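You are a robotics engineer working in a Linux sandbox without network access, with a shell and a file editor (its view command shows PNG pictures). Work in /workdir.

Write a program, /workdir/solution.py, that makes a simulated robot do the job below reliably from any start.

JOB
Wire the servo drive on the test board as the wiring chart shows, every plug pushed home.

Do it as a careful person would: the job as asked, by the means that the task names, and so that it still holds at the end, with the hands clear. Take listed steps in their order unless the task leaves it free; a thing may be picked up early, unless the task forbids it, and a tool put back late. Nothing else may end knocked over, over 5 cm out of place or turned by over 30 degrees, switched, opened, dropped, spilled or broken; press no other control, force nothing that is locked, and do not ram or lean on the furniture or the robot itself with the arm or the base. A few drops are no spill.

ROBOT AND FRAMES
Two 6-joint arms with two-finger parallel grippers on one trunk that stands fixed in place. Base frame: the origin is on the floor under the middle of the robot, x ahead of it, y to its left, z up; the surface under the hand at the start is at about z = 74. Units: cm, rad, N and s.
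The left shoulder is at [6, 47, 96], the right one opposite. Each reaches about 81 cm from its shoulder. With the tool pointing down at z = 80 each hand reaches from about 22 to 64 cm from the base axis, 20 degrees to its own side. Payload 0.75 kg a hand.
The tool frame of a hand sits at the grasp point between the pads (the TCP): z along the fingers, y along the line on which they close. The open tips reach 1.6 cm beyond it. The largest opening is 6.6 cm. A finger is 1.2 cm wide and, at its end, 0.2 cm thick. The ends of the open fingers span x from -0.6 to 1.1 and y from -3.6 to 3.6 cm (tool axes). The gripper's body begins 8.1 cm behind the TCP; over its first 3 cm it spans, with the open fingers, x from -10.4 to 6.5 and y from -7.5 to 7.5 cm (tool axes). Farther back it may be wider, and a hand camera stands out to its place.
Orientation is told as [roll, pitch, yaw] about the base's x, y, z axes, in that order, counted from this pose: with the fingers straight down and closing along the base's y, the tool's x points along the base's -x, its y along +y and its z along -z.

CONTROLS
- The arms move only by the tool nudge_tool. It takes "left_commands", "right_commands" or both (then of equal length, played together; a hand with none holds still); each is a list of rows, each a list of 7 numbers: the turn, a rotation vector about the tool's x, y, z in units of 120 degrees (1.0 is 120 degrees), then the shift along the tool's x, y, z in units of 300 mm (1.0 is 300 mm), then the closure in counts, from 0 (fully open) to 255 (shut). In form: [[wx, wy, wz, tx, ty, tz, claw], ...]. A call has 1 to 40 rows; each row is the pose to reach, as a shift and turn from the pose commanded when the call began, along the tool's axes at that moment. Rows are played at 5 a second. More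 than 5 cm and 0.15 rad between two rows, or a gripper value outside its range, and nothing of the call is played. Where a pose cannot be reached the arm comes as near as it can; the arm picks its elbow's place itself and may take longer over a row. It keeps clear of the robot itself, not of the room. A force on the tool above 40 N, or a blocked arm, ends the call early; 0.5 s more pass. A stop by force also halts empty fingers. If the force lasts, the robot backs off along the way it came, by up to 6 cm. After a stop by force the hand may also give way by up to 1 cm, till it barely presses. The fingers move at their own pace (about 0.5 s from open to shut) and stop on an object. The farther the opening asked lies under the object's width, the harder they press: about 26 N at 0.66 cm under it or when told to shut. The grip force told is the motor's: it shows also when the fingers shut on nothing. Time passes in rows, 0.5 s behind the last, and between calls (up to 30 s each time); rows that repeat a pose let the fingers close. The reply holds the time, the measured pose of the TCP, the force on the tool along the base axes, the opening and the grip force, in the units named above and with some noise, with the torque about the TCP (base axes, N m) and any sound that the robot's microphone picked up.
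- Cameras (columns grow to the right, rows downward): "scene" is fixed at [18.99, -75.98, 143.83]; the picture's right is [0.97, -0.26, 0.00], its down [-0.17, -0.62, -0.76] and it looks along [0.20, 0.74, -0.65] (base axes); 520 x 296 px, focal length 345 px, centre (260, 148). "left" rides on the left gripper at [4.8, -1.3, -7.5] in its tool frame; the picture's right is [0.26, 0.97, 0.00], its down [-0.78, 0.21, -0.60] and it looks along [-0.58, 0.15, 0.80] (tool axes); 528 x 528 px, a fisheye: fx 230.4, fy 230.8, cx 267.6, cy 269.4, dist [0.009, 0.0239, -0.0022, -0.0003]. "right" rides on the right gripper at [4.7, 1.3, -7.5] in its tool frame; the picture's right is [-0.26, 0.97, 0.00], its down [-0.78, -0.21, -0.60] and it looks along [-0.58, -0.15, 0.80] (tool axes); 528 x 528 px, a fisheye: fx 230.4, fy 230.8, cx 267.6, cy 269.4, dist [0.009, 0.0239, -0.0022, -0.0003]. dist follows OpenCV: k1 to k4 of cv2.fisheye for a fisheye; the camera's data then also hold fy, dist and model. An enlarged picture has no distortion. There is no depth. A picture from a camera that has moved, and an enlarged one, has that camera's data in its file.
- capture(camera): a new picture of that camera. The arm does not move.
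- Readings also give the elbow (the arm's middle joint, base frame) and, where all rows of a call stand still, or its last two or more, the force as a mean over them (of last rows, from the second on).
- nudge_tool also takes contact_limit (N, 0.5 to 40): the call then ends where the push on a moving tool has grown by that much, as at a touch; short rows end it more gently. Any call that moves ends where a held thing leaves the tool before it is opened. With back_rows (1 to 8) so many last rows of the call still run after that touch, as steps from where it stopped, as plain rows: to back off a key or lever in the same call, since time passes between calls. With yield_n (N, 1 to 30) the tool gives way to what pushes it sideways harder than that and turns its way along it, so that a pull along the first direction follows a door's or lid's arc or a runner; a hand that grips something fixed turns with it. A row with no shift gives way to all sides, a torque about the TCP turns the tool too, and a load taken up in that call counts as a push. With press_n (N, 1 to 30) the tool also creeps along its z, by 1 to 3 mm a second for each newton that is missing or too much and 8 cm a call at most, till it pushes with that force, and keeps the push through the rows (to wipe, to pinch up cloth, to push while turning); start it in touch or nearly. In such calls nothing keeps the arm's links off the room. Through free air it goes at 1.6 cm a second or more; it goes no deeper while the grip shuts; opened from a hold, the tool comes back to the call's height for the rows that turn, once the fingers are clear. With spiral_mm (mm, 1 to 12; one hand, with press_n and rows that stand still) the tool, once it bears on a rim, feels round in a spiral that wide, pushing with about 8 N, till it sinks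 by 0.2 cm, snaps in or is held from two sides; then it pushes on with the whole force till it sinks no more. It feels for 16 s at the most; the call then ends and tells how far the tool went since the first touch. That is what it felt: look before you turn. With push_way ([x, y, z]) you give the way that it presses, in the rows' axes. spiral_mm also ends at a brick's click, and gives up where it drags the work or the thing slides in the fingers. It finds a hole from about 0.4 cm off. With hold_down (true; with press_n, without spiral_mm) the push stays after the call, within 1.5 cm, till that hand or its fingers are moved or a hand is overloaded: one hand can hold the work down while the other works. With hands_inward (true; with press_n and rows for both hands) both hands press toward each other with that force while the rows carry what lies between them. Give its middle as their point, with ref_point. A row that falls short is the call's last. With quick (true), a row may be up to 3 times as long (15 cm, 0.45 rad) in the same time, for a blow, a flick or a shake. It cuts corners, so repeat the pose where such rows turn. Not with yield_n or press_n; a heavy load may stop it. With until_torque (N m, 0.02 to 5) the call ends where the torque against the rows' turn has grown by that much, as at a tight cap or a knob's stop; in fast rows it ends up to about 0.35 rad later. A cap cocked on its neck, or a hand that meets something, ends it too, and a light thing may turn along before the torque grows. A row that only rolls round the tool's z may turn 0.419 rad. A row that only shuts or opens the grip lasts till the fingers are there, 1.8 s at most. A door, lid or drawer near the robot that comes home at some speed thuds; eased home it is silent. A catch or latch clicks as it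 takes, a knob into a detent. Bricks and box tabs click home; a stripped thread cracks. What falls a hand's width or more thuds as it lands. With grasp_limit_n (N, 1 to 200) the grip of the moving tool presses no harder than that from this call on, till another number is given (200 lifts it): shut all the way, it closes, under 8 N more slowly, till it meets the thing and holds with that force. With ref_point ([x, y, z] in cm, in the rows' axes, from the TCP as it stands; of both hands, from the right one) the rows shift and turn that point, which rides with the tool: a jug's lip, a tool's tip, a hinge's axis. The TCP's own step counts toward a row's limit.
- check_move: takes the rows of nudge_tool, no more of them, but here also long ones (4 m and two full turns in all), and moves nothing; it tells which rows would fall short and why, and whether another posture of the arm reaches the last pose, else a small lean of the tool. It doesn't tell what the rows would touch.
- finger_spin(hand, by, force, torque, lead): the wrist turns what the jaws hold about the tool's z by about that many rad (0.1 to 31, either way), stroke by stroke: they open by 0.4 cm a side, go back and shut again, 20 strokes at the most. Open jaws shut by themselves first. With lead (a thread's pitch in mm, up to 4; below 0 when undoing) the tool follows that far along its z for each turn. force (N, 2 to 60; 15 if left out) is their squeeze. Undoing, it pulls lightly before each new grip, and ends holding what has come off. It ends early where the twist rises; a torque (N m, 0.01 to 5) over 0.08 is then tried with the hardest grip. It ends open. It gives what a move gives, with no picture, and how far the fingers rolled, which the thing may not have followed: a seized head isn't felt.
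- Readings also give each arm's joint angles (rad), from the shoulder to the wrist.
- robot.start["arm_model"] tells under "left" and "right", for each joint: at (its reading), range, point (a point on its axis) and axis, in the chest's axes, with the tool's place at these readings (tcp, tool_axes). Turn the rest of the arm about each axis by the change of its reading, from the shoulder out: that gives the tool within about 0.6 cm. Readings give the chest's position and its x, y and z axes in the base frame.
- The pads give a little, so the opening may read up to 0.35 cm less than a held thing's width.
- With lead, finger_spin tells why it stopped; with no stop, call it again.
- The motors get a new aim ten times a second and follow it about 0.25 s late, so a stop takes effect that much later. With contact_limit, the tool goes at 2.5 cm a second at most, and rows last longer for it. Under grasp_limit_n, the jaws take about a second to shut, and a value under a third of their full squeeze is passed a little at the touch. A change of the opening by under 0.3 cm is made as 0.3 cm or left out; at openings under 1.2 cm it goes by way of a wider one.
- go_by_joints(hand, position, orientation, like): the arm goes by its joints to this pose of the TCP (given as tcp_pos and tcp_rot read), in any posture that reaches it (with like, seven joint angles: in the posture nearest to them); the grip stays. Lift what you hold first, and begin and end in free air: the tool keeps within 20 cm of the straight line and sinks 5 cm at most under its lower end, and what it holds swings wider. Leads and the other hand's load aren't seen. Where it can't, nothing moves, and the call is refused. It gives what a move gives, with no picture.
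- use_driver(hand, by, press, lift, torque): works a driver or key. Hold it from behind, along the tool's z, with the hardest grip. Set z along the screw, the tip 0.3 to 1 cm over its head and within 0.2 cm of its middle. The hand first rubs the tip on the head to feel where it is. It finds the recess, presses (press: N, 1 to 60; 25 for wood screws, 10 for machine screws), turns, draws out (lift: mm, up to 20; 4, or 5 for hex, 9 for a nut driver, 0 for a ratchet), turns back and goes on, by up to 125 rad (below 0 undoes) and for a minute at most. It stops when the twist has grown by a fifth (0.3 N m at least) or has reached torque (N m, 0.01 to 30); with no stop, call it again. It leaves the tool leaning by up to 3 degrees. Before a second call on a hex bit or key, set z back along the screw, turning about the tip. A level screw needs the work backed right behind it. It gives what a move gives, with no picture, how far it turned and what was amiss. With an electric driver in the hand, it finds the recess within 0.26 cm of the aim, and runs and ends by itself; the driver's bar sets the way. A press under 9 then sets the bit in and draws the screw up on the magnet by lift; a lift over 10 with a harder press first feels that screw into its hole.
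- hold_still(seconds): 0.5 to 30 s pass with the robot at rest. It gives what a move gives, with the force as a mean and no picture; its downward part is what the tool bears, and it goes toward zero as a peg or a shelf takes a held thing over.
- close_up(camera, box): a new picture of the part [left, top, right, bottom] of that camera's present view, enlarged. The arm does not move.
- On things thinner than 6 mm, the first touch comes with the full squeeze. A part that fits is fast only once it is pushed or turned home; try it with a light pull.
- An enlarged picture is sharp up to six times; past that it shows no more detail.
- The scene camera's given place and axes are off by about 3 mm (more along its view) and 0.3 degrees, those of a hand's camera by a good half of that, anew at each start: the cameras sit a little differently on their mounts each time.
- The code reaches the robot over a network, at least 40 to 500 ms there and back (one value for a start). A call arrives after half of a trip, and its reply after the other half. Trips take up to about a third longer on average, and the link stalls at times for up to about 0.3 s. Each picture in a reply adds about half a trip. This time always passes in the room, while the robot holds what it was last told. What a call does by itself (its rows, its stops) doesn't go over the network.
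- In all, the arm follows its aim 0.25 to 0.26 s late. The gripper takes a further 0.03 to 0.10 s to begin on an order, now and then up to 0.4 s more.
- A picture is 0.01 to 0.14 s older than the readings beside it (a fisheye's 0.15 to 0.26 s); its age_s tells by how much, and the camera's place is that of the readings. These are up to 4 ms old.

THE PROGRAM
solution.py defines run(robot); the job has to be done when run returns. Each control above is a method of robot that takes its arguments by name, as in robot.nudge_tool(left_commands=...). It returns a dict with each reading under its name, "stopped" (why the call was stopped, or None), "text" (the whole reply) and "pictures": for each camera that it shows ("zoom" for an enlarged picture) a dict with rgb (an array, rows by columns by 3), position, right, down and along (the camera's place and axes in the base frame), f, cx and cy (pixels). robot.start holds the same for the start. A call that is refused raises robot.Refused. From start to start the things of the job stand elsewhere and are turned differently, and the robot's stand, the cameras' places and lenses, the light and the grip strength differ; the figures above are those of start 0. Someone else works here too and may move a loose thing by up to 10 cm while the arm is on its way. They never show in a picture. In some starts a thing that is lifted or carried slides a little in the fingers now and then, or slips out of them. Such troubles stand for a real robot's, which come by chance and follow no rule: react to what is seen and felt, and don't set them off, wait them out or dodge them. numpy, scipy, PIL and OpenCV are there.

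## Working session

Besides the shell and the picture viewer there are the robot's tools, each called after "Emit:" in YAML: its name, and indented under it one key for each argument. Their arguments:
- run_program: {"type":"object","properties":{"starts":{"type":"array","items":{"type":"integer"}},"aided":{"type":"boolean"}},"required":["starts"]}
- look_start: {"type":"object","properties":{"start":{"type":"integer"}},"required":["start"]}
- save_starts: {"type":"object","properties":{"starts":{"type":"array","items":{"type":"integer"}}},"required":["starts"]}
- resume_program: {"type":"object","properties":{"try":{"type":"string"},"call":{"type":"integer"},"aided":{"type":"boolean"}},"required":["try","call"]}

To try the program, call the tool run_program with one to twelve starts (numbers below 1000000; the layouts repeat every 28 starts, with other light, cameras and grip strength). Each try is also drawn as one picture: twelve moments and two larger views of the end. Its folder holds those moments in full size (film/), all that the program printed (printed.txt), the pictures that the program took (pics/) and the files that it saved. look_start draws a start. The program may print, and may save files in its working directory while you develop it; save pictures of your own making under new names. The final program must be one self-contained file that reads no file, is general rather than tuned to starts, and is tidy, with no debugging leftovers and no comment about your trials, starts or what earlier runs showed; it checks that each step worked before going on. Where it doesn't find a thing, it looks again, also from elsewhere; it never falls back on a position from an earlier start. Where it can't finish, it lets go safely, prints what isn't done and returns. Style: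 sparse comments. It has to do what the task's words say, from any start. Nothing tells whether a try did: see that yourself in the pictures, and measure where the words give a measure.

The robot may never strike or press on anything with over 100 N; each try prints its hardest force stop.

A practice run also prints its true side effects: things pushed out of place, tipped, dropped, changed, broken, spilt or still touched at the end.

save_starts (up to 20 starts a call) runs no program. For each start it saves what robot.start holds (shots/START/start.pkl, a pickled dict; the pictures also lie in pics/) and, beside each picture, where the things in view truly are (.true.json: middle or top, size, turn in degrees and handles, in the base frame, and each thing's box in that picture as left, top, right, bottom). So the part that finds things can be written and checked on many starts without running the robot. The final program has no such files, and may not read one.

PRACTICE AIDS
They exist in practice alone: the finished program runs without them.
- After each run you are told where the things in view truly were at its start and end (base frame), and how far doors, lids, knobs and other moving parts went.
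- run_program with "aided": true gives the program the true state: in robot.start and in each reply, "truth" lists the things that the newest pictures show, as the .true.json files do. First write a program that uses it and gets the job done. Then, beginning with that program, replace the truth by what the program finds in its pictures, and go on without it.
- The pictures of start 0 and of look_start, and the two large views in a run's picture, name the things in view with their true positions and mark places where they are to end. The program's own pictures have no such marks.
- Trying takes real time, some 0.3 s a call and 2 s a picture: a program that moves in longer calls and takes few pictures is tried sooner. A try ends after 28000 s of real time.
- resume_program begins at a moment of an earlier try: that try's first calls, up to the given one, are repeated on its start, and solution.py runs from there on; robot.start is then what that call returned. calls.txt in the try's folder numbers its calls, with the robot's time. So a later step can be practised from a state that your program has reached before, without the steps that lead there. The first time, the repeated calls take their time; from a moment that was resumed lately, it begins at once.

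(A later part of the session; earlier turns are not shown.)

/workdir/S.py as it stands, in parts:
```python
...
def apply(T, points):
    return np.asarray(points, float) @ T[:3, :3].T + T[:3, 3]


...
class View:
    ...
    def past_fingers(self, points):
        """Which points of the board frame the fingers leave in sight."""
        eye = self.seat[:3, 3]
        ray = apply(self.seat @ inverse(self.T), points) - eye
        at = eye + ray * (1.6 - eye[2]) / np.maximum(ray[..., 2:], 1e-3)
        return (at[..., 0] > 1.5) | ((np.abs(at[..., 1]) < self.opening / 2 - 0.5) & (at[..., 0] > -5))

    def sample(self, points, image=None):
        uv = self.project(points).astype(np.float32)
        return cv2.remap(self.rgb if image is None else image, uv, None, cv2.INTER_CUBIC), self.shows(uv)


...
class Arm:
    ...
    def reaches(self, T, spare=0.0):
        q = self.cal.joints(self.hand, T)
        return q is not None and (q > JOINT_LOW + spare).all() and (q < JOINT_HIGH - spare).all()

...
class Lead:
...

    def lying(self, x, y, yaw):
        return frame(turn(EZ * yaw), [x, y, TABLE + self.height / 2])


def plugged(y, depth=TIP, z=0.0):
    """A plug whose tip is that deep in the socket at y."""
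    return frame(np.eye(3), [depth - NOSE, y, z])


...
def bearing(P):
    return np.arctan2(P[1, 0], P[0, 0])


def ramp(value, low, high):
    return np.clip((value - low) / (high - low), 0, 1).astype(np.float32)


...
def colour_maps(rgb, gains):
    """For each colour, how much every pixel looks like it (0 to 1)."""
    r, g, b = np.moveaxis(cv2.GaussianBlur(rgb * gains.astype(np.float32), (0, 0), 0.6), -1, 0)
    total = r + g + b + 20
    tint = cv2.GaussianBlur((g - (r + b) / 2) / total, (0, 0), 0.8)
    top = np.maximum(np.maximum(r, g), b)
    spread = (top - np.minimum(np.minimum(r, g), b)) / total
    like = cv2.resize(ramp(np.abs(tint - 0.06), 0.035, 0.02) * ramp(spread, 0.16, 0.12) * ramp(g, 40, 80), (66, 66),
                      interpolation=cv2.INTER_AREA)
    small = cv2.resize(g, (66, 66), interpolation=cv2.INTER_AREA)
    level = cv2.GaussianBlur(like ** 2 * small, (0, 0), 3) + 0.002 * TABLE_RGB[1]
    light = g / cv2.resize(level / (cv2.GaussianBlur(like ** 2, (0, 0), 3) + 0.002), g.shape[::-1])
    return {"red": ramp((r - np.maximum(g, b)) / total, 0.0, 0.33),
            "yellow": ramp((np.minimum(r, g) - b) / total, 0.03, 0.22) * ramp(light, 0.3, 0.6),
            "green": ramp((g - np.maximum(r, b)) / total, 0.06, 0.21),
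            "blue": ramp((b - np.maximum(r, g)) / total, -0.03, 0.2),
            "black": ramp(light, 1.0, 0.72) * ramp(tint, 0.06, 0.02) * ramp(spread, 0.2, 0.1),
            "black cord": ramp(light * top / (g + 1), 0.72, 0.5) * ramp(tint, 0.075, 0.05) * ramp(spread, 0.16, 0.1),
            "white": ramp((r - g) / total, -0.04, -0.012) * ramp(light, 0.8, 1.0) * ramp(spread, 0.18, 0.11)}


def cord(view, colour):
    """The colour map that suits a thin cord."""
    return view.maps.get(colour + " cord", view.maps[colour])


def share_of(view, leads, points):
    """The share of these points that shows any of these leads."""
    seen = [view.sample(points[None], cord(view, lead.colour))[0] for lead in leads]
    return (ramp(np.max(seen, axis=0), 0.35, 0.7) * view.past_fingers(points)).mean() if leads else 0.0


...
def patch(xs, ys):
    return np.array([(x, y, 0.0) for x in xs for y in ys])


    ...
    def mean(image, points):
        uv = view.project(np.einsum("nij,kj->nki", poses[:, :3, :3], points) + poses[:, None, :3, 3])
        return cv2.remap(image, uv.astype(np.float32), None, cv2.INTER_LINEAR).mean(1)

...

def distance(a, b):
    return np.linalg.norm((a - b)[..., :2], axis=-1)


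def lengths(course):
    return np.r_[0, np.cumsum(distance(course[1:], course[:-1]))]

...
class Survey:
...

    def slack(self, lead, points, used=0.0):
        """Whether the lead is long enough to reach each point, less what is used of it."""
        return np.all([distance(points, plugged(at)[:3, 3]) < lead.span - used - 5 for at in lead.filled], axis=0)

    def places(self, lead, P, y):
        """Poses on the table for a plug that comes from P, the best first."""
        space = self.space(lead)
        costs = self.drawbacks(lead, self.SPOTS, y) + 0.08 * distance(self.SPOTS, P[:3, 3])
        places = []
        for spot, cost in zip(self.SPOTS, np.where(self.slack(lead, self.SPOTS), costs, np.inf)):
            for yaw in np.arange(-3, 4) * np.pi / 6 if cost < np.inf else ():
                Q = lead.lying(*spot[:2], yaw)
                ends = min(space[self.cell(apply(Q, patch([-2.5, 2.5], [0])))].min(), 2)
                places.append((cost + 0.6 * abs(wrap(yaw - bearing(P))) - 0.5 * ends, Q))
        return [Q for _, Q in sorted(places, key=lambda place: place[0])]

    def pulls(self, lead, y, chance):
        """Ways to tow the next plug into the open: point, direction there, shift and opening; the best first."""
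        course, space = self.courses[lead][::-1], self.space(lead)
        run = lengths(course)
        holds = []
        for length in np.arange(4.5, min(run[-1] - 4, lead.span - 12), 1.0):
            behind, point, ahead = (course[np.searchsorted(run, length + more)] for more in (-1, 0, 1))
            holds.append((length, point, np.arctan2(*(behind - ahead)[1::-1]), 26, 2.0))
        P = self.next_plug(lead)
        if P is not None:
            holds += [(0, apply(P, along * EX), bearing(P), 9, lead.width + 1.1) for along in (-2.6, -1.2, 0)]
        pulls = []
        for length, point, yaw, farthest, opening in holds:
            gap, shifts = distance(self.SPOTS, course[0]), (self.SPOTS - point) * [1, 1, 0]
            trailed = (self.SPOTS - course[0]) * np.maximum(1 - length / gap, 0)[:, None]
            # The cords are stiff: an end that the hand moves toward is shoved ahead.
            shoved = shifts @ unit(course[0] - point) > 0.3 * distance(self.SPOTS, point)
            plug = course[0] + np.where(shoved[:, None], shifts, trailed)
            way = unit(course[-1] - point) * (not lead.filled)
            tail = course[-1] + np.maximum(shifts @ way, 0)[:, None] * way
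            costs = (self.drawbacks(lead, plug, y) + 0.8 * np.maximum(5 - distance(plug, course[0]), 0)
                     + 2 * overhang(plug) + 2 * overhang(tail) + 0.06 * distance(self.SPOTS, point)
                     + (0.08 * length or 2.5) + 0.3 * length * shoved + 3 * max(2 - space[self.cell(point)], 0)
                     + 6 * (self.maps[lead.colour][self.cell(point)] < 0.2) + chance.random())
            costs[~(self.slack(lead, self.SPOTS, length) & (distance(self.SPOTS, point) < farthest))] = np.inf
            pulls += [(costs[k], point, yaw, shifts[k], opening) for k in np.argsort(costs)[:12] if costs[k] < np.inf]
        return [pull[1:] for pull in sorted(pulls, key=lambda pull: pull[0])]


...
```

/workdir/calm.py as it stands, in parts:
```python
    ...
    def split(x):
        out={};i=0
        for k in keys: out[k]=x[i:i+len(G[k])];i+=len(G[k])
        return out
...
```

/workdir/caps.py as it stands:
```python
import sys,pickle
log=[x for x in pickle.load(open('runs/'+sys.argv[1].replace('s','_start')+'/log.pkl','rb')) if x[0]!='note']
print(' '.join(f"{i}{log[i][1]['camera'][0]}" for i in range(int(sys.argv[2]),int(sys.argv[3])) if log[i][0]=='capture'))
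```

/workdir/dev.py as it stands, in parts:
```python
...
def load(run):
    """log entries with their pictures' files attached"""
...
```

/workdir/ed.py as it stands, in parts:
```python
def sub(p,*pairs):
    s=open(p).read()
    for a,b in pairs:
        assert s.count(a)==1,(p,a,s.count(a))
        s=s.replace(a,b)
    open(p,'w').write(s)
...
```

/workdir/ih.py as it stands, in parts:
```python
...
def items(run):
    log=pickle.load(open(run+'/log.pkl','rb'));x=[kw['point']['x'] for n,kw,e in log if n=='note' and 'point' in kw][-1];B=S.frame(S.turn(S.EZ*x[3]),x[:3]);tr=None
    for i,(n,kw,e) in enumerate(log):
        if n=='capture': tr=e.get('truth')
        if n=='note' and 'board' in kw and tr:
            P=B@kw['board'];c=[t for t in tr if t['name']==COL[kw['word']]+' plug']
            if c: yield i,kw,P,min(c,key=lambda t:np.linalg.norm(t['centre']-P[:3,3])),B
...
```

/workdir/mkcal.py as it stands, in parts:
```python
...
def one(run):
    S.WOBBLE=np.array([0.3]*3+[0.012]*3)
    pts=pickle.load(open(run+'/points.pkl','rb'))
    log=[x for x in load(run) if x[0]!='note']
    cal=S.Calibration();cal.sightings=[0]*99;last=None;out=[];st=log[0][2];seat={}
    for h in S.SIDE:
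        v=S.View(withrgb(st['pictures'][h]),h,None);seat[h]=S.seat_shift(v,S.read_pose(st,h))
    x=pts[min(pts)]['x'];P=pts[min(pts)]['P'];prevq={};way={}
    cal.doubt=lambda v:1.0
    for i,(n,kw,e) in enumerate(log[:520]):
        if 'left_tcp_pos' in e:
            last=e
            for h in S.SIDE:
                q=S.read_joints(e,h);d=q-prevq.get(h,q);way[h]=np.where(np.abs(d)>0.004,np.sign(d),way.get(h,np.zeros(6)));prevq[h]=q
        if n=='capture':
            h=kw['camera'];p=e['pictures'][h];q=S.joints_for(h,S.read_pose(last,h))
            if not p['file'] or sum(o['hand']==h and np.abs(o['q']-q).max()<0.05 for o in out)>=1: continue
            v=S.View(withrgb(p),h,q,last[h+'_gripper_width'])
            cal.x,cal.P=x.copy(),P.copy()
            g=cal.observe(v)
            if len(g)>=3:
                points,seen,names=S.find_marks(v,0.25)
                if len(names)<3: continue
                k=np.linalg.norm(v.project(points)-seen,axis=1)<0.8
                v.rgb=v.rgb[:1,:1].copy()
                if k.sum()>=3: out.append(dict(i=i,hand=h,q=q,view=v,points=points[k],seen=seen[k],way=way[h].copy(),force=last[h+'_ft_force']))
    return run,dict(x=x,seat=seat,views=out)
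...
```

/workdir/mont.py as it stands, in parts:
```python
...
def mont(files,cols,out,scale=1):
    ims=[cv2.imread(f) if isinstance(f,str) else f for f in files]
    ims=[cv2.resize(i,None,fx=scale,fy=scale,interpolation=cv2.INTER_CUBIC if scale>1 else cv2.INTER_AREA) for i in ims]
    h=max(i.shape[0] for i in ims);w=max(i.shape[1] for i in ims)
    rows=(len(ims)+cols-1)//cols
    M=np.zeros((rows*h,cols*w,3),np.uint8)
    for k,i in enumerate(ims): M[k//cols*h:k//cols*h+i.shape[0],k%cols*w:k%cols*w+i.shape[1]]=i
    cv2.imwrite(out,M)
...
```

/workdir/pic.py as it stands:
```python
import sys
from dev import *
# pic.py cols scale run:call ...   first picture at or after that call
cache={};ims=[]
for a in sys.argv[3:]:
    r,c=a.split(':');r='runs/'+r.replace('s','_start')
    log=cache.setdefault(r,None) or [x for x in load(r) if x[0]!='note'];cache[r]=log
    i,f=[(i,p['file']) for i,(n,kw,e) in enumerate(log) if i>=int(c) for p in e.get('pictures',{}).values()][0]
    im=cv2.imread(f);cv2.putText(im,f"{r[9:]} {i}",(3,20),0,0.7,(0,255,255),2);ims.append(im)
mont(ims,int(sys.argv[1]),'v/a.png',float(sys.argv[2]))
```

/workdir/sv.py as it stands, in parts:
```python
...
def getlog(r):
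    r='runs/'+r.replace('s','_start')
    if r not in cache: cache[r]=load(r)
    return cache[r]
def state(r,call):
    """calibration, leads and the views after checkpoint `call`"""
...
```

```bash
cd /workdir && sed -n 1,389p src/a_core.py | cut -c1-200
```

```text
"""Wires the servo drive: reads the chart, picks up each plug and pushes it into its labelled socket.

All work is done in the board frame (cm): the origin is the middle socket of the control box,
x points into the sockets, y to the left and z up.
"""
import base64
import zlib
from collections import Counter
from itertools import product

import cv2
import numpy as np
from scipy.linalg import block_diag
from scipy.ndimage import gaussian_filter1d, label
from scipy.sparse import coo_matrix
from scipy.sparse.csgraph import dijkstra
from scipy.spatial.transform import Rotation

SIDE = {"left": 1, "right": -1}
EX, EY, EZ = np.eye(3)
SHOULDER = np.array([6.0, 47.0, 96.0])
WRIST = -19.97 * EZ  # in the tool's frame
TABLE = -4.2
TABLE_IN_BASE = 74.0

SOCKETS = [("POWER", 25.87), ("SENSOR", 20.87), ("POWER", 9.2), ("SENSOR", 4.6), ("LAMP", 0.0),
           ("KEYS", -4.6), ("PEDAL", -9.2), ("PEDAL", -19.12), ("KEYS", -27.09), ("LAMP", -35.53)]
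HOLES = {"POWER": (1.93, 0.99), "SENSOR": (1.33, 0.79), "LAMP": (0.7,), "KEYS": (1.09,), "PEDAL": (1.09,)}

# The lettering of the five labels, 84 x 28 pixels each.
LETTERING = (
@WORDS@
)
WORDS = dict(zip(HOLES, np.frombuffer(zlib.decompress(base64.b64decode(LETTERING)), np.uint8)
                 .reshape(5, 28, 84).astype(np.float32) / 3))


# ---------------------------------------------------------------- geometry

def turn(vector):
    return cv2.Rodrigues(np.asarray(vector, float))[0]


def turn_of(R):
    return Rotation.from_matrix(R).as_rotvec()


def unit(v):
    return v / (np.linalg.norm(v, axis=-1, keepdims=True) + 1e-12)


def wrap(angle):
    return (angle + np.pi) % (2 * np.pi) - np.pi


def frame(R, p):
    T = np.eye(4)
    T[:3, :3], T[:3, 3] = R, p
    return T


def inverse(T):
    return frame(T[:3, :3].T, -T[:3, :3].T @ T[:3, 3])


def apply(T, points):
    return np.asarray(points, float) @ T[:3, :3].T + T[:3, 3]


def shifted(T, by):
    return frame(T[:3, :3], T[:3, 3] + by)


def stepped(T, step):
    """T moved by a shift and a rotation vector along its own axes."""
    return T @ frame(turn(step[3:]), step[:3])


def step_between(A, B):
    D = inverse(A) @ B
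    return np.r_[D[:3, 3], turn_of(D[:3, :3])]


DOWN = np.diag([-1.0, 1.0, -1.0])


def tool_pose(position, yaw=0.0, lean=0.0):
    """Fingers down, leaning forward by lean, with the camera behind them."""
    return frame(turn(EZ * yaw) @ turn(-EY * lean) @ DOWN, position)


def links(hand, q):
    """Shoulder, elbow, wrist and the tool's frame, in the base frame."""
    s = SIDE[hand]
    shoulder = SHOULDER * [1, s, 1]
    R = turn(-EZ * s * q[0]) @ turn(EY * q[1])
    elbow = shoulder + R @ [6.0, 0.0, 30.0]
    R = R @ turn(EY * (q[2] - np.pi / 2))
    wrist = elbow + 30.0 * R[:, 0]
    R = R @ turn(-EX * s * q[3]) @ turn(EY * q[4]) @ turn(-EX * s * q[5])
    R = R @ turn(EY * np.pi / 2)
    return shoulder, elbow, wrist, frame(R, wrist - R @ WRIST)


def forward(hand, q):
    return links(hand, q)[3]


def joints_for(hand, T):
    """Joint angles with the elbow up and the wrist bent down; None beyond reach."""
    s = SIDE[hand]
    w = T[:3, 3] - 19.97 * T[:3, 2] - SHOULDER * [1, s, 1]
    upper, crook, d = np.hypot(6, 30), np.arctan2(6, 30), np.linalg.norm(w)
    if not 3.0 < d < upper + 29.99:
        return None
    q0 = -s * np.arctan2(w[1], w[0])
    q1 = np.arctan2(np.hypot(w[0], w[1]), w[2]) - np.arccos((upper ** 2 + d * d - 900) / (2 * upper * d)) - crook
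    q2 = np.pi - np.arccos((upper ** 2 + 900 - d * d) / (60 * upper)) + crook
    M = (turn(-EZ * s * q0) @ turn(EY * (q1 + q2 - np.pi / 2))).T @ T[:3, :3] @ turn(-EY * np.pi / 2)
    return np.array([q0, q1, q2, -s * np.arctan2(M[1, 0], -M[2, 0]), np.arccos(np.clip(M[0, 0], -1, 1)),
                     -s * np.arctan2(M[0, 1], M[0, 2])])


def slopes(function, x, h=1e-4):
    f = function(x)
    return f, np.stack([(function(x + h * e) - f) / h for e in np.eye(len(x))], -1)


def read_joints(reply, hand):
    return np.array(reply[hand + "_joint angles"])[[0, 1, 3, 4, 5, 6]]


def read_pose(reply, hand):
    return frame(Rotation.from_euler("xyz", reply[hand + "_tcp_rot"]).as_matrix() @ DOWN, reply[hand + "_tcp_pos"])


# ---------------------------------------------------------------- pictures

class View:
    """A picture of a hand camera with its lens; T is the camera's frame on the board."""

    def __init__(self, picture, hand, q, opening=0.0):
        self.rgb, self.hand, self.q, self.opening = np.ascontiguousarray(picture["rgb"]), hand, q, opening
        u, _, v = np.linalg.svd(np.array([picture["right"], picture["down"], picture["along"]], float).T)
        self.read = frame(u @ v, picture["position"])
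        self.f = np.array([picture["f"], picture.get("fy", picture["f"])])
        self.c = np.array([picture["cx"], picture["cy"]]) - 0.5
        self.k = np.array(picture["dist"]) if picture.get("model") == "fisheye" else None
        self.T = self.seat = self.maps = None

    def stretch(self, angle):
        a = angle * angle
        return 1 + a * (self.k[0] + a * (self.k[1] + a * (self.k[2] + a * self.k[3])))

    def pixels(self, X):
        """Pixels of points given in the camera's own frame."""
        if self.k is None:
            return X[..., :2] / np.maximum(X[..., 2:], 1e-3) * self.f + self.c
        r = np.hypot(X[..., 0], X[..., 1]) + 1e-9
        angle = np.minimum(np.arctan2(r, X[..., 2]), 1.6)
        return X[..., :2] * (angle * self.stretch(angle) / r)[..., None] * self.f + self.c

    def project(self, points, T=None):
        return self.pixels(apply(inverse(self.T if T is None else T), points))

    def shows(self, uv):
        size = np.array(self.rgb.shape[1::-1])
        inside = ((uv > 1) & (uv < size - 2)).all(-1)
        return inside if self.k is None else inside & (np.linalg.norm(uv - size / 2, axis=-1) < 0.49 * size[0])

    def past_fingers(self, points):
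        """Which points of the board frame the fingers leave in sight."""
        eye = self.seat[:3, 3]
        ray = apply(self.seat @ inverse(self.T), points) - eye
        at = eye + ray * (1.6 - eye[2]) / np.maximum(ray[..., 2:], 1e-3)
        return (at[..., 0] > 1.5) | ((np.abs(at[..., 1]) < self.opening / 2 - 0.5) & (at[..., 0] > -5))

    def sample(self, points, image=None):
        uv = self.project(points).astype(np.float32)
        return cv2.remap(self.rgb if image is None else image, uv, None, cv2.INTER_CUBIC), self.shows(uv)


def grid(corner, right, down, columns, rows, pitch):
    v, u = (np.mgrid[:rows, :columns] + 0.5) * pitch
    return np.asarray(corner, float) + u[..., None] * right + v[..., None] * down


def peak(score):
    """Best score and its place (column, row), to a fraction of a pixel; None at the border."""
    _, best, _, (u, v) = cv2.minMaxLoc(score)
    if not (0 < u < score.shape[1] - 1 and 0 < v < score.shape[0] - 1):
        return best, None
    fine = [0.5 * (a - c) / min(a - 2 * b + c, -1e-9) for a, b, c in (score[v, u - 1:u + 2], score[v - 1:v + 2, u])]
    return best, np.array([u, v]) + fine


def match(image, template):
    score = cv2.matchTemplate(image, template, cv2.TM_CCOEFF_NORMED)
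    return np.nan_to_num(score, nan=0.0, posinf=0.0, neginf=0.0)


# ---------------------------------------------------------------- the board

PITCH = 0.05


def socket_print(word):
    """Label and hole as they appear on a unit's face: y from 2.5 to -2.5, z from 3 to -1.4."""
    P = grid((0, 2.5, 3.0), -EY, -EZ, 100, 88, PITCH)
    y, z, size = np.abs(P[..., 1]), np.abs(P[..., 2]), HOLES[word]
    outside = np.hypot(y, z) - size[0] / 2 if len(size) == 1 else np.maximum(y - size[0] / 2, z - size[1] / 2)
    ink = np.clip(0.5 - outside / PITCH, 0, 1).astype(np.float32)
    ink[8:36, 8:92] = WORDS[word]
    return 1 - ink


PRINTS = {word: socket_print(word) for word in HOLES}
PATCHES = [(7, 8, 43, 28), (50, 8, 43, 28), (24, 44, 52, 32)]


def grey_of(view):
    return cv2.cvtColor(view.rgb, cv2.COLOR_RGB2GRAY).astype(np.float32)


def find_marks(view, reach, least=0.8):
    """Label halves and holes near where the view's pose puts them: board points and their pixels."""
    grey, n = grey_of(view), int(round(reach / PITCH))
    points, seen, names = [], [], []
    for index, (word, y) in enumerate(SOCKETS):
        centre = np.array([0.0, y, 1.0])
        uv = view.project([centre, centre + 0.1 * EY, centre + 0.1 * EZ])
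        blur = 0.1 / (np.linalg.norm(uv[1:] - uv[0], axis=1) + 1e-9) / PITCH
        if not view.shows(uv[0]) or view.T[0, 3] > -1 or blur.max() > 6:
            continue
        model = cv2.GaussianBlur(PRINTS[word], (0, 0), 0.7 * blur[0] + 0.2, sigmaY=0.7 * blur[1] + 0.2)
        corner = np.array([0, y + 2.5 + n * PITCH, 3 + n * PITCH])
        flat, inside = view.sample(grid(corner, -EY, -EZ, 100 + 2 * n, 88 + 2 * n, PITCH), grey)
        for part, (u, v, w, h) in enumerate(PATCHES):
            if not inside[v + n:v + n + h, u + n:u + n + w].all():
                continue
            best, at = peak(match(flat[v:v + h + 2 * n, u:u + w + 2 * n], model[v:v + h, u:u + w]))
            if at is not None and best > (least + 0.1 if part == 2 else least):
                point = np.array([0, y + 2.5 - (u + w / 2) * PITCH, 3 - (v + h / 2) * PITCH])
                points.append(point)
                seen.append(view.project(point - np.r_[0, at - n] * PITCH))
                names.append((index, part))
    return np.array(points), np.array(seen), names


def search_board(view):
    """Score and base-frame pose (x, y, z, yaw) of the board; the view's T is in the base frame."""
    pitch, grey = 0.125, grey_of(view)
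    small = {word: cv2.GaussianBlur(cv2.resize(image, (40, 35), interpolation=cv2.INTER_AREA), (0, 0), 0.8)[2:31, 2:38]
             for word, image in PRINTS.items()}
    height, found = TABLE_IN_BASE - TABLE, (0.0, None)
    for x in np.arange(37.0, 64.0, 0.75):
        for yaw in np.arange(-0.15, 0.16, 0.05):
            right = -turn(EZ * yaw) @ EY
            corner = np.array([x, -5, height + 5.75]) - 60 * right
            flat, inside = view.sample(grid(corner, right, -EZ, 1040, 77, pitch), grey)
            flat[~inside] = 0
            flat += np.float32(2) * (np.indices(flat.shape).sum(0) % 2)
            scores = {word: cv2.dilate(np.maximum(match(flat, image) - 0.45, 0), np.ones((5, 5)))
                      for word, image in small.items()}
            total = sum(scores[word][:, int((26 - y) / pitch):][:, :500] for word, y in SOCKETS)
            _, best, _, (u, v) = cv2.minMaxLoc(total)
            best -= 0.02 * abs(v - 24)
            if best > found[0]:
                origin = corner + (u * pitch + 2.25 + 26) * right
                found = (best, np.array([origin[0], origin[1], height + (24 - v) * pitch, yaw]))
    return found


# How far a camera's pose strays from what the calibration explains.
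WOBBLE = np.array([0.04] * 3 + [0.0012] * 3)


class Calibration:
    """Kalman filter over the board's pose and, for each arm, its joint offsets, its camera's seat and its own seat."""

    PART = {"left": slice(4, 21), "right": slice(21, 38)}

    def __init__(self):
        arm = [0.02, 0.012, 0.012, 0.035, 0.035, 0.035] + [0.3] * 3 + [0.004] * 3 + [0.3] * 3 + [0.01] * 2
        self.x = np.r_[48.0, -6.0, TABLE_IN_BASE - TABLE, 0.0, np.zeros(34)]
        self.P = np.diag(np.r_[3.0, 3.0, 0.05, 0.08, arm, arm] ** 2)
        self.prior, self.sightings = (self.x, self.P), []

    def board(self, x=None):
        x = self.x if x is None else x
        return frame(turn(EZ * x[3]), x[:3])

    def base(self, hand, x):
        """The base frame of that arm's readings, on the board."""
        seat, shoulder = x[self.PART[hand]][12:], SHOULDER * [1, SIDE[hand], 1]
        return inverse(self.board(x)) @ frame(turn([*seat[3:], 0]), shoulder + seat[:3]) @ frame(np.eye(3), -shoulder)

    def true(self, hand, q, read, x=None):
        """Where a frame that rides on the hand truly is on the board."""
        x = self.x if x is None else x
        return self.base(hand, x) @ forward(hand, q + x[self.PART[hand]][:6]) @ inverse(forward(hand, q)) @ read

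    def camera(self, view, x=None):
        x = self.x if x is None else x
        return stepped(self.true(view.hand, view.q, view.read, x), x[self.PART[view.hand]][6:12])

    def joints(self, hand, T):
        q = joints_for(hand, inverse(self.base(hand, self.x)) @ T)
        return None if q is None else q - self.x[self.PART[hand]][:6]

    def errors(self, view, points, seen, x):
        """Pixel errors of a picture's marks, and their slopes, for a state followed by the camera's wobble."""
        used = np.r_[0:4, self.PART[view.hand], -6:0]

        def error_for(values):
            state = x.copy()
            state[used] = values
            return (view.project(points, stepped(self.camera(view, state), state[-6:])) - seen).ravel()

        J = np.zeros((seen.size, len(x)))
        error, J[:, used] = slopes(error_for, x[used])
        return error, J

    def fit(self, view, points, seen, softness):
        """State, covariance, camera pose and pixel errors that explain one picture's marks."""
        x = prior = np.r_[self.x, np.zeros(6)]
        weight = np.linalg.inv(block_diag(self.P, np.diag(WOBBLE ** 2)))
        for soft in softness:
            error, J = self.errors(view, points, seen, x)
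            w = np.repeat(1 / (1 + (error.reshape(-1, 2) ** 2).sum(1) / soft ** 2), 2) / (0.6 * soft) ** 2
            H = J.T @ (J * w[:, None]) + weight
            x = x - np.linalg.solve(H, J.T @ (w * error) + weight @ (x - prior))
        T = stepped(self.camera(view, x), x[-6:])
        return x[:-6], np.linalg.inv(H)[:-6, :-6], T, np.linalg.norm(view.project(points, T) - seen, axis=1)

    def doubt(self, view):
        """How far from their predicted places the marks may lie, in cm."""
        T = self.camera(view)
        y = np.clip(T[1, 3] + np.array([-15, 0, 15]), -36, 26)
        points = apply(inverse(T), np.c_[np.zeros(3), y, np.ones(3)])
        _, J = slopes(lambda x: apply(self.camera(view, x), points).ravel(), self.x)
        return 3 * np.sqrt(np.diag(J @ self.P @ J.T).max())

    def observe(self, view, start=None):
        """Sets the view's pose from the labels that it shows; returns the marks that agree with it."""
        view.T = self.camera(view) if start is None else start
        reach, scale = np.clip(self.doubt(view) + 0.25, 0.4, 1.6), view.f[0] / 230
        for radius, softness in ((reach, (12, 6, 3, 1.5, 0.8)), (0.25, (3, 1.5, 0.8, 0.5, 0.4))):
            points, seen, names = find_marks(view, radius)
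            if len(names) < 3:
                view.T = self.camera(view)
                return []
            x, P, view.T, error = self.fit(view, points, seen, np.array(softness) * np.sqrt(scale))
        good = error < 0.8 * scale
        if good.sum() < max(3, 0.6 * len(names)):
            view.T = self.camera(view)
            return []
        if good.sum() >= 5:
            self.x, self.P = x, P
            if len(self.sightings) < 16:
                self.sightings.append((view, points[good], seen[good]))
                self.refit()
        return [name for name, fits in zip(names, good) if fits]

    def refit(self):
        """Fits the first pictures all at once, since the filter goes astray while the state still moves far."""
        for _ in range(2):
            H = np.linalg.inv(self.prior[1])
            slope = H @ (self.x - self.prior[0])
            for view, points, seen in self.sightings:
                error, J = self.errors(view, points, seen, np.r_[self.x, np.zeros(6)])
                noise = 0.24 ** 2 * np.eye(len(error)) + J[:, -6:] * WOBBLE ** 2 @ J[:, -6:].T
                weighted = np.linalg.solve(noise, J[:, :-6]).T
                H, slope = H + weighted @ J[:, :-6], slope + weighted @ error
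            self.x, self.P = self.x - np.linalg.solve(H, slope), np.linalg.inv(H)

    def acquire(self, view):
        """Finds the board in an arm's first picture of it."""
        view.T = view.read
        score, pose = search_board(view)
        if score < 1.0:
            return False
        if self.P[0, 0] > 8:
            self.x[[0, 1, 3]] = pose[[0, 1, 3]]
        return len(self.observe(view, start=inverse(self.board(pose)) @ view.read)) >= 8

    def set_seat(self, hand, shift):
        at = self.PART[hand].start + 6 + np.arange(3)
        self.x[at], self.P[at, at] = shift, 0.04 ** 2
```

```bash
cd /workdir && cat > cl.py <<'E'
import glob,re,sys,numpy as np
np.set_printoptions(precision=2,suppress=True,linewidth=200)
out=[]
for r in sorted(sum((glob.glob(f'runs/{n}_start*') for n in sys.argv[1:]),[])):
    L=open(r+'/o.txt').read().split('\n');call=0
    for k,l in enumerate(L):
        if l.startswith('== call'): call=l.split()[2]
        if l.startswith('close') and L[k-1].startswith('PLAN'):
            v=np.array(l.split('[')[1].split(']')[0].split(),float);out.append(np.hypot(*v[:2]))
            if out[-1]>0.7: print(r,call,L[k-1][:30],l[:70])
print(len(out),np.percentile(out,[25,50,75,90,97,100]))
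E
python3 cl.py 026 027
cat > lo2.py <<'E'
import sys,S
from sv import *
ims=[]
for a in sys.argv[1:]:
    r,c=a.split(':');c=int(c)
    pts=pickle.load(open('runs/'+r.replace('s','_start')+'/points.pkl','rb'));c0=max(k for k in pts if k<c)
    cal,leads,vs=state(r,c0);v=[v for v in vs if v.n==c][0]
    cr=lambda m:m[90:270,160:380]
    g=lambda m:np.repeat((255*m).astype(np.uint8)[...,None],3,2)
    grey=np.log(cv2.GaussianBlur(v.rgb.max(2).astype(np.float32),(0,0),0.8)+10)
    hat=cv2.morphologyEx(grey,cv2.MORPH_BLACKHAT,cv2.getStructuringElement(cv2.MORPH_ELLIPSE,(15,15)))
    ims.append(np.concatenate([cr(v.rgb[:,:,::-1]),g(cr(v.maps['black cord'])),g(cr(v.maps['black'])),g(cr(S.ramp(hat,0.15,0.4)*v.maps['black cord']))],1))
mont(ims,2,'v/a.png',0.85)
E
python3 lo2.py 027s18:305 027s2:41 027s2:195 027s4:269 027s4:472 027s4:528 027s46:248 027s46:329 027s46:415 027s46:680 027s6:75 027s1:261 027s1:386 027s2:240
```

```text
runs/026_start18 336 PLAN blue -19.12 right [0.72,  close [ 0.93  0.02  0.04 -0.    0.    0.01] [np.float32(0.98)]
277 [0.09 0.13 0.19 0.25 0.34 0.93]
```

View /workdir/v/a.png

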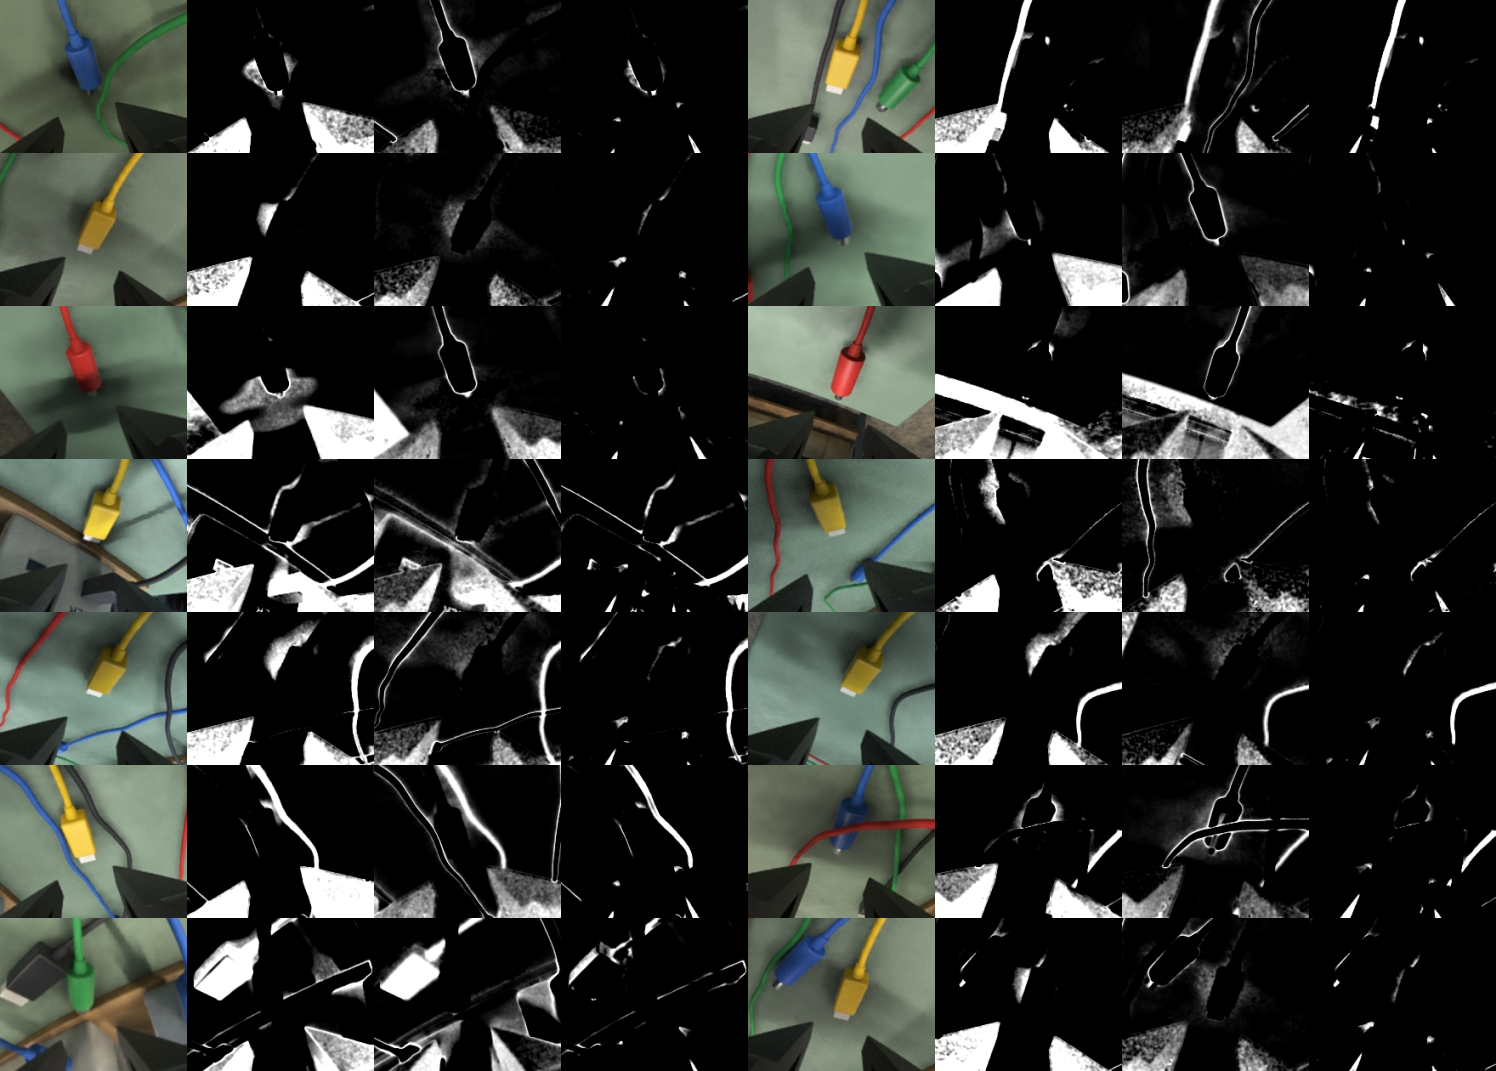

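```bash
cd /workdir && cp -r src src_027 && cat ed.py && python3 - <<'E'
from ed import *
sub('src/d_plugs.py',
('''def share_of(view, leads, points):
    """The share of these points that shows any of these leads."""
    seen = [view.sample(points[None], cord(view, lead.colour))[0] for lead in leads]
    return (ramp(np.max(seen, axis=0), 0.35, 0.7) * view.past_fingers(points)).mean() if leads else 0.0
''','''def shown(view, lead, points):
    """How surely a close view shows the lead at each of these points; shadows and seams of colour don't count."""
    solid = np.minimum(view.maps[lead.colour] - 0.2 * (lead.colour == "black"), cord(view, lead.colour))
    solid = cv2.morphologyEx(solid, cv2.MORPH_OPEN, np.ones((3, 3)))
    return ramp(view.sample(points, solid)[0], 0.35, 0.7) * view.past_fingers(points) * lead.reaches(points, -3)


def share_of(view, leads, points):
    """The share of these points that shows any of these leads."""
    return np.max([shown(view, lead, points[None]) for lead in leads], axis=0).mean() if leads else 0.0
'''),
('''    def lying(self, x, y, yaw):''','''    def reaches(self, points, spare):
        """Whether the lead can pass each point on its way from its filled sockets, with that much to spare."""
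        return sum(distance(points, plugged(y)[:3, 3]) for y in self.filled) < self.span - spare

    def lying(self, x, y, yaw):'''))
sub('src/f_survey.py',
('''def distance(a, b):
    return np.linalg.norm((a - b)[..., :2], axis=-1)


''',''),
('''    def slack(self, lead, points, used=0.0):
        """Whether the lead is long enough to reach each point, less what is used of it."""
        return np.all([distance(points, plugged(at)[:3, 3]) < lead.span - used - 5 for at in lead.filled], axis=0)

''',''),
('self.slack(lead, self.SPOTS), costs','lead.reaches(self.SPOTS, 5), costs'),
('self.slack(lead, self.SPOTS, length)','lead.reaches(self.SPOTS, length + 5)'))
sub('src/a_core.py',('''def wrap(angle):''','''def distance(a, b):
    """The distance as seen from above."""
    return np.linalg.norm((a - b)[..., :2], axis=-1)


def wrap(angle):'''))
E
cp S.py S027.py; python3 build.py devlog.py
cat > lo3.py <<'E'
import sys,S,S027
from sv import *
S027.VERBOSE=False
def cov(M,view,leads,lead,P):
    others=[o for o in leads if o is not lead];across=np.linspace(-1,1,7)*lead.width/2;beside=lead.width/2+np.array([.25,.5,.75]);ch=[]
    for along in (-0.55,-0.1,-1.0,0.35):
        xs=along+np.linspace(-.8,.8,9)
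        top=M.share_of(view,others,S.apply(P,S.patch(xs,.6*across)+.8*S.EZ))
        arch=S.apply(P,S.patch(np.linspace(along-.8,S.NOSE,20),1.4*across)+.8*S.EZ);arch[:,2]=np.maximum(arch[:,2],S.TABLE*S.ramp(arch[:,0],-6,-17))
        ab=1.5*M.share_of(view,[o for o in others if o.filled],arch)
        nx=M.share_of(view,others,S.apply(P,S.patch(xs-.3,np.r_[beside,-beside])-.3*S.EZ))
        ch.append((top+ab+.3*nx+.02*abs(along+.5),top+ab+max(nx-.2,0),top,ab,nx))
    return np.array(min(ch)[1:])
ims=[]
for r in sorted(sum((glob.glob(f'runs/{n}_start*') for n in sys.argv[1:]),[])):
    key=r[5:].replace('_start','s');log=getlog(key);n=-1;c0=None;prev=None;todo={}
    for name,kw,e in log:
        if name!='note': n+=1;prev=(name,e)
        elif 'point' in kw: c0=n
        elif 'P' in kw and prev[0]=='capture' and list(prev[1]['pictures'].values())[0]['file']: todo[c0]=(n,kw)
    for c0,(n,kw) in todo.items():
        try: cal,leads,vs=state(key,c0)
        except Exception: continue
        v=[v for v in vs if v.n==n][0];lead=[l for l in leads if l.word==kw['word']][0];Q=v.T@kw['P'];P=lead.lying(Q[0,3],Q[1,3],S.bearing(Q))
        a,b=cov(S027,v,leads,lead,P),cov(S,v,leads,lead,P)
        if (a[0]>.1)!=(b[0]>.1) or (a[3]>.04)!=(b[3]>.04):
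            print(key,n,lead.colour,a.round(2),b.round(2),flush=True)
            im=v.rgb[90:270,170:370,::-1].copy();cv2.putText(im,f'{key[3:]} {n}',(3,12),0,.45,(0,255,255));cv2.putText(im,f'{a[0]:.2f} {a[3]:.2f} > {b[0]:.2f} {b[3]:.2f}',(3,174),0,.45,(0,255,255));ims.append(im)
mont(ims,8,'v/a.png',1.0)
E
time python3 lo3.py 027 | wc -l
```

```text
def sub(p,*pairs):
    s=open(p).read()
    for a,b in pairs:
        assert s.count(a)==1,(p,a,s.count(a))
        s=s.replace(a,b)
    open(p,'w').write(s)
def block(p,a,b,new):
    s=open(p).read();i=s.index(a);j=s.index(b,i);open(p,'w').write(s[:i]+new+s[j:])
15
real	2m47.462s
user	2m46.533s
sys	0m0.956s
```

View /workdir/v/a.png

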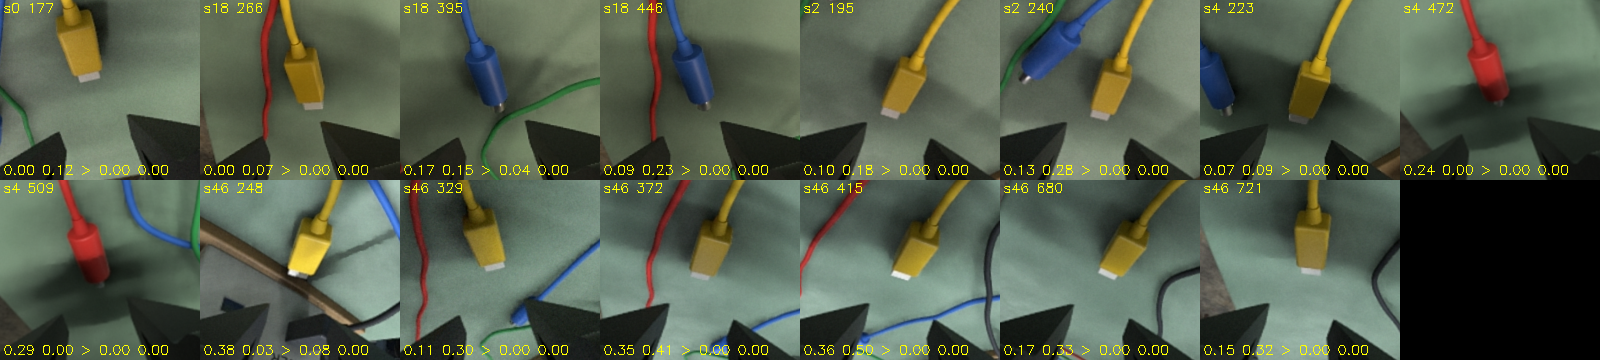

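```bash
cd /workdir && for a in "027s1 96 133" "027s1 415 452" "027s1 508 543" "027s6 104 140" "027s6 215 252" "027s20 423 456"; do python3 caps.py $a; done; awk '/== call 97 /,/== call 177 /' runs/027_start46/o.txt | cut -c1-190
```

```text
98r 100l 103l 106r 109r 112l 116l 118l 120l 128l 132r
417r 419l 422l 425r 428r 431l 435l 437l 439l 447l 451r
510l 513l 516r 519r 522l 526l 528l 530l 538l 542r
106r 108l 111l 114r 117r 120l 124l 126l 128l 136l
217r 219l 222l 225r 228r 231r 235r 237r 239r 247l 251r
425r 427l 429l 431r 433r 435l 439l 441l 443l 451l 455r
== call 97 t=167 cpu=23 home 2
  [('yellow', 2, 0), ('red', 2, 0), ('green', 2, 0), ('blue', 2, 1)] [-19.02  11.48] False
   effort 20.87 0.0 0.0
PLAN yellow 20.87 left [0.5, 0, 0, -0.55, 1.3, 0.0] direct
close [-0.02  0.11  0.14 -0.   -0.02 -0.03] [np.float32(1.34)]
  along -0.55 [0. 0. 0.] True
  along -0.1 [0. 0. 0.] True
  along -1.0 [0. 0. 0.] True
  along 0.35 [0. 0. 0.] True
down [ 0.03 -0.04 -0.13 -0.   -0.    0.  ] dz 0.1 [-7.75 20.56  8.8 ] None
grip 1.49 None
NB beside red 50
EXP 43.8
in hand [ 0.03 -0.06 -0.26  0.   -0.07 -0.02] 0.38 0 1.47
  run [-0.51  0.03  0.06] T[-1.06 -0.32 -0.59] 2 106
  in [0.01 0.   0.03] T[-0.56 -0.42 -0.59] 2 106
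  E4 [0.27 0.25 0.02] [2. 2. 1.] T[-0.36 -0.13 -0.59] 2 106 
  E8 [0.28 0.25 0.02] [8. 1. 2.] T[-0.36 -0.13 -0.59] 2 106 
  E12 [0.29 0.26 0.01] [11.  4.  0.] T[-0.36 -0.13 -0.59] 3 106 
  E15 [0.31 0.24 0.  ] [20. -1. -2.] T[-0.36 -0.13 -0.59] 3 106 
enter 15 0.31
  F12 [0.31 0.26 0.  ] [-2.79  0.19  0.02] [13.  6. -2.] T[-0.36 -0.13 -0.59] 3 106 0 
  F15 [0.31 0.25 0.  ] [-2.79  0.19  0.03] [16.  4. -1.] T[-0.36 -0.13 -0.59] 3 106 -2 
  F18 [ 0.33  0.23 -0.01] [-2.77  0.17  0.01] [18.  3. -1.] T[-0.36 -0.23 -0.59] 4 105 -4 
  F21 [0.81 0.21 0.29] [-2.29  0.15  0.3 ] [19. -0. -4.] T[-0.36 -0.23 -0.29] 4 98 -5 
  F24 [1.41 0.27 0.57] [-1.69  0.2   0.55] [28. -4. -5.] T[-0.36 -0.23  0.11] 4 89 -5 
  F27 [2.52 0.44 0.68] [-0.58  0.37  0.63] [24.  2. -3.] T[-0.36 -0.13  0.41] 4 83 -3 
push 27 2.52 
  G0 [-7.  7. -1.] T[-0.36 -0.13  0.41] 4 83 
== call 137 t=224 cpu=27 home 2
PLAN yellow 20.87 left [0.6, 0, 0, -0.55, 1.3, 0.0] direct RESEAT
examine yellow 20.87 False [-0. -0.  0.  0.  0.  0.] 0.0 1 T[-1.35  1.18 -3.49] 31 90
== call 141 t=228 cpu=27 home 2
  [('yellow', 2, 1), ('red', 2, 0), ('green', 2, 0), ('blue', 2, 2)] [-21.52 -36.63] False
   effort -27.09 0.0 0.0
PLAN green -27.09 right [0.5, 0, 0, -0.55, 1.3, 0.0] direct
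close [-0.05  0.06  0.   -0.   -0.01 -0.02] [np.float32(1.32)]
  along -0.55 [0. 0. 0.] True
  along -0.1 [0. 0. 0.] True
  along -1.0 [0. 0. 0.] True
  along 0.35 [0. 0. 0.] True
down [ 0.1   0.25 -0.11 -0.01  0.    0.  ] dz 0.05 [-6.11 -1.66 10.8 ] None
grip 1.46 None
EXP 33.2
in hand [-0.17  0.    0.04 -0.   -0.06  0.01] 0.87 0 1.46
  run [-0.29  0.05  0.12] T[-0.91 -0.37  0.01] -1 92
  run [-0.51  0.09 -0.06] T[-1.11 -0.37 -0.19] -1 92
  in [-0.01 -0.01 -0.04] T[-0.61 -0.47 -0.19] -1 92
  E4 [ 0.02  0.   -0.06] [10. -1. -7.] T[-0.61 -0.47 -0.09] -1 92 
  E8 [0.32 0.02 0.01] [ 7. -2. -0.] T[-0.31 -0.48 -0.09] -1 92 
enter 8 0.32
  F12 [ 0.37  0.04 -0.  ] [-2.73  0.05 -0.01] [13. -1.  0.] T[-0.22 -0.48 -0.09] -1 92 0 
  F15 [0.43 0.05 0.01] [-2.67  0.05 -0.  ] [16. -0.  0.] T[-0.22 -0.48 -0.09] -1 92 0 
  F18 [0.52 0.06 0.  ] [-2.58  0.08 -0.01] [21. -1. -3.] T[-0.12 -0.48 -0.09] -1 92 0 
  F21 [0.79 0.05 0.03] [-2.31  0.06  0.02] [20. -1.  2.] T[ 0.08 -0.48  0.01] -1 91 1 
  F24 [1.   0.05 0.07] [-2.1   0.04  0.06] [26. -0. -0.] T[ 0.28 -0.48  0.01] -0 90 1 ['heard: snap']
push 24 1.0 SNAP
  G0 [ 2.  2. -3.] T[ 0.28 -0.48  0.01] -0 90 
== call 177 t=284 cpu=30 home 3
```

```bash
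cd /workdir && python3 caps.py 027s46 97 137; python3 pic.py 5 0.55 027s1:112 027s1:118 027s1:431 027s1:437 027s1:522 027s1:528 027s6:120 027s6:126 027s6:231 027s6:237 027s20:435 027s20:441 027s46:113 027s46:117 027s46:123
```

```text
99l 102l 105r 108r 111l 115l 117l 120l
```

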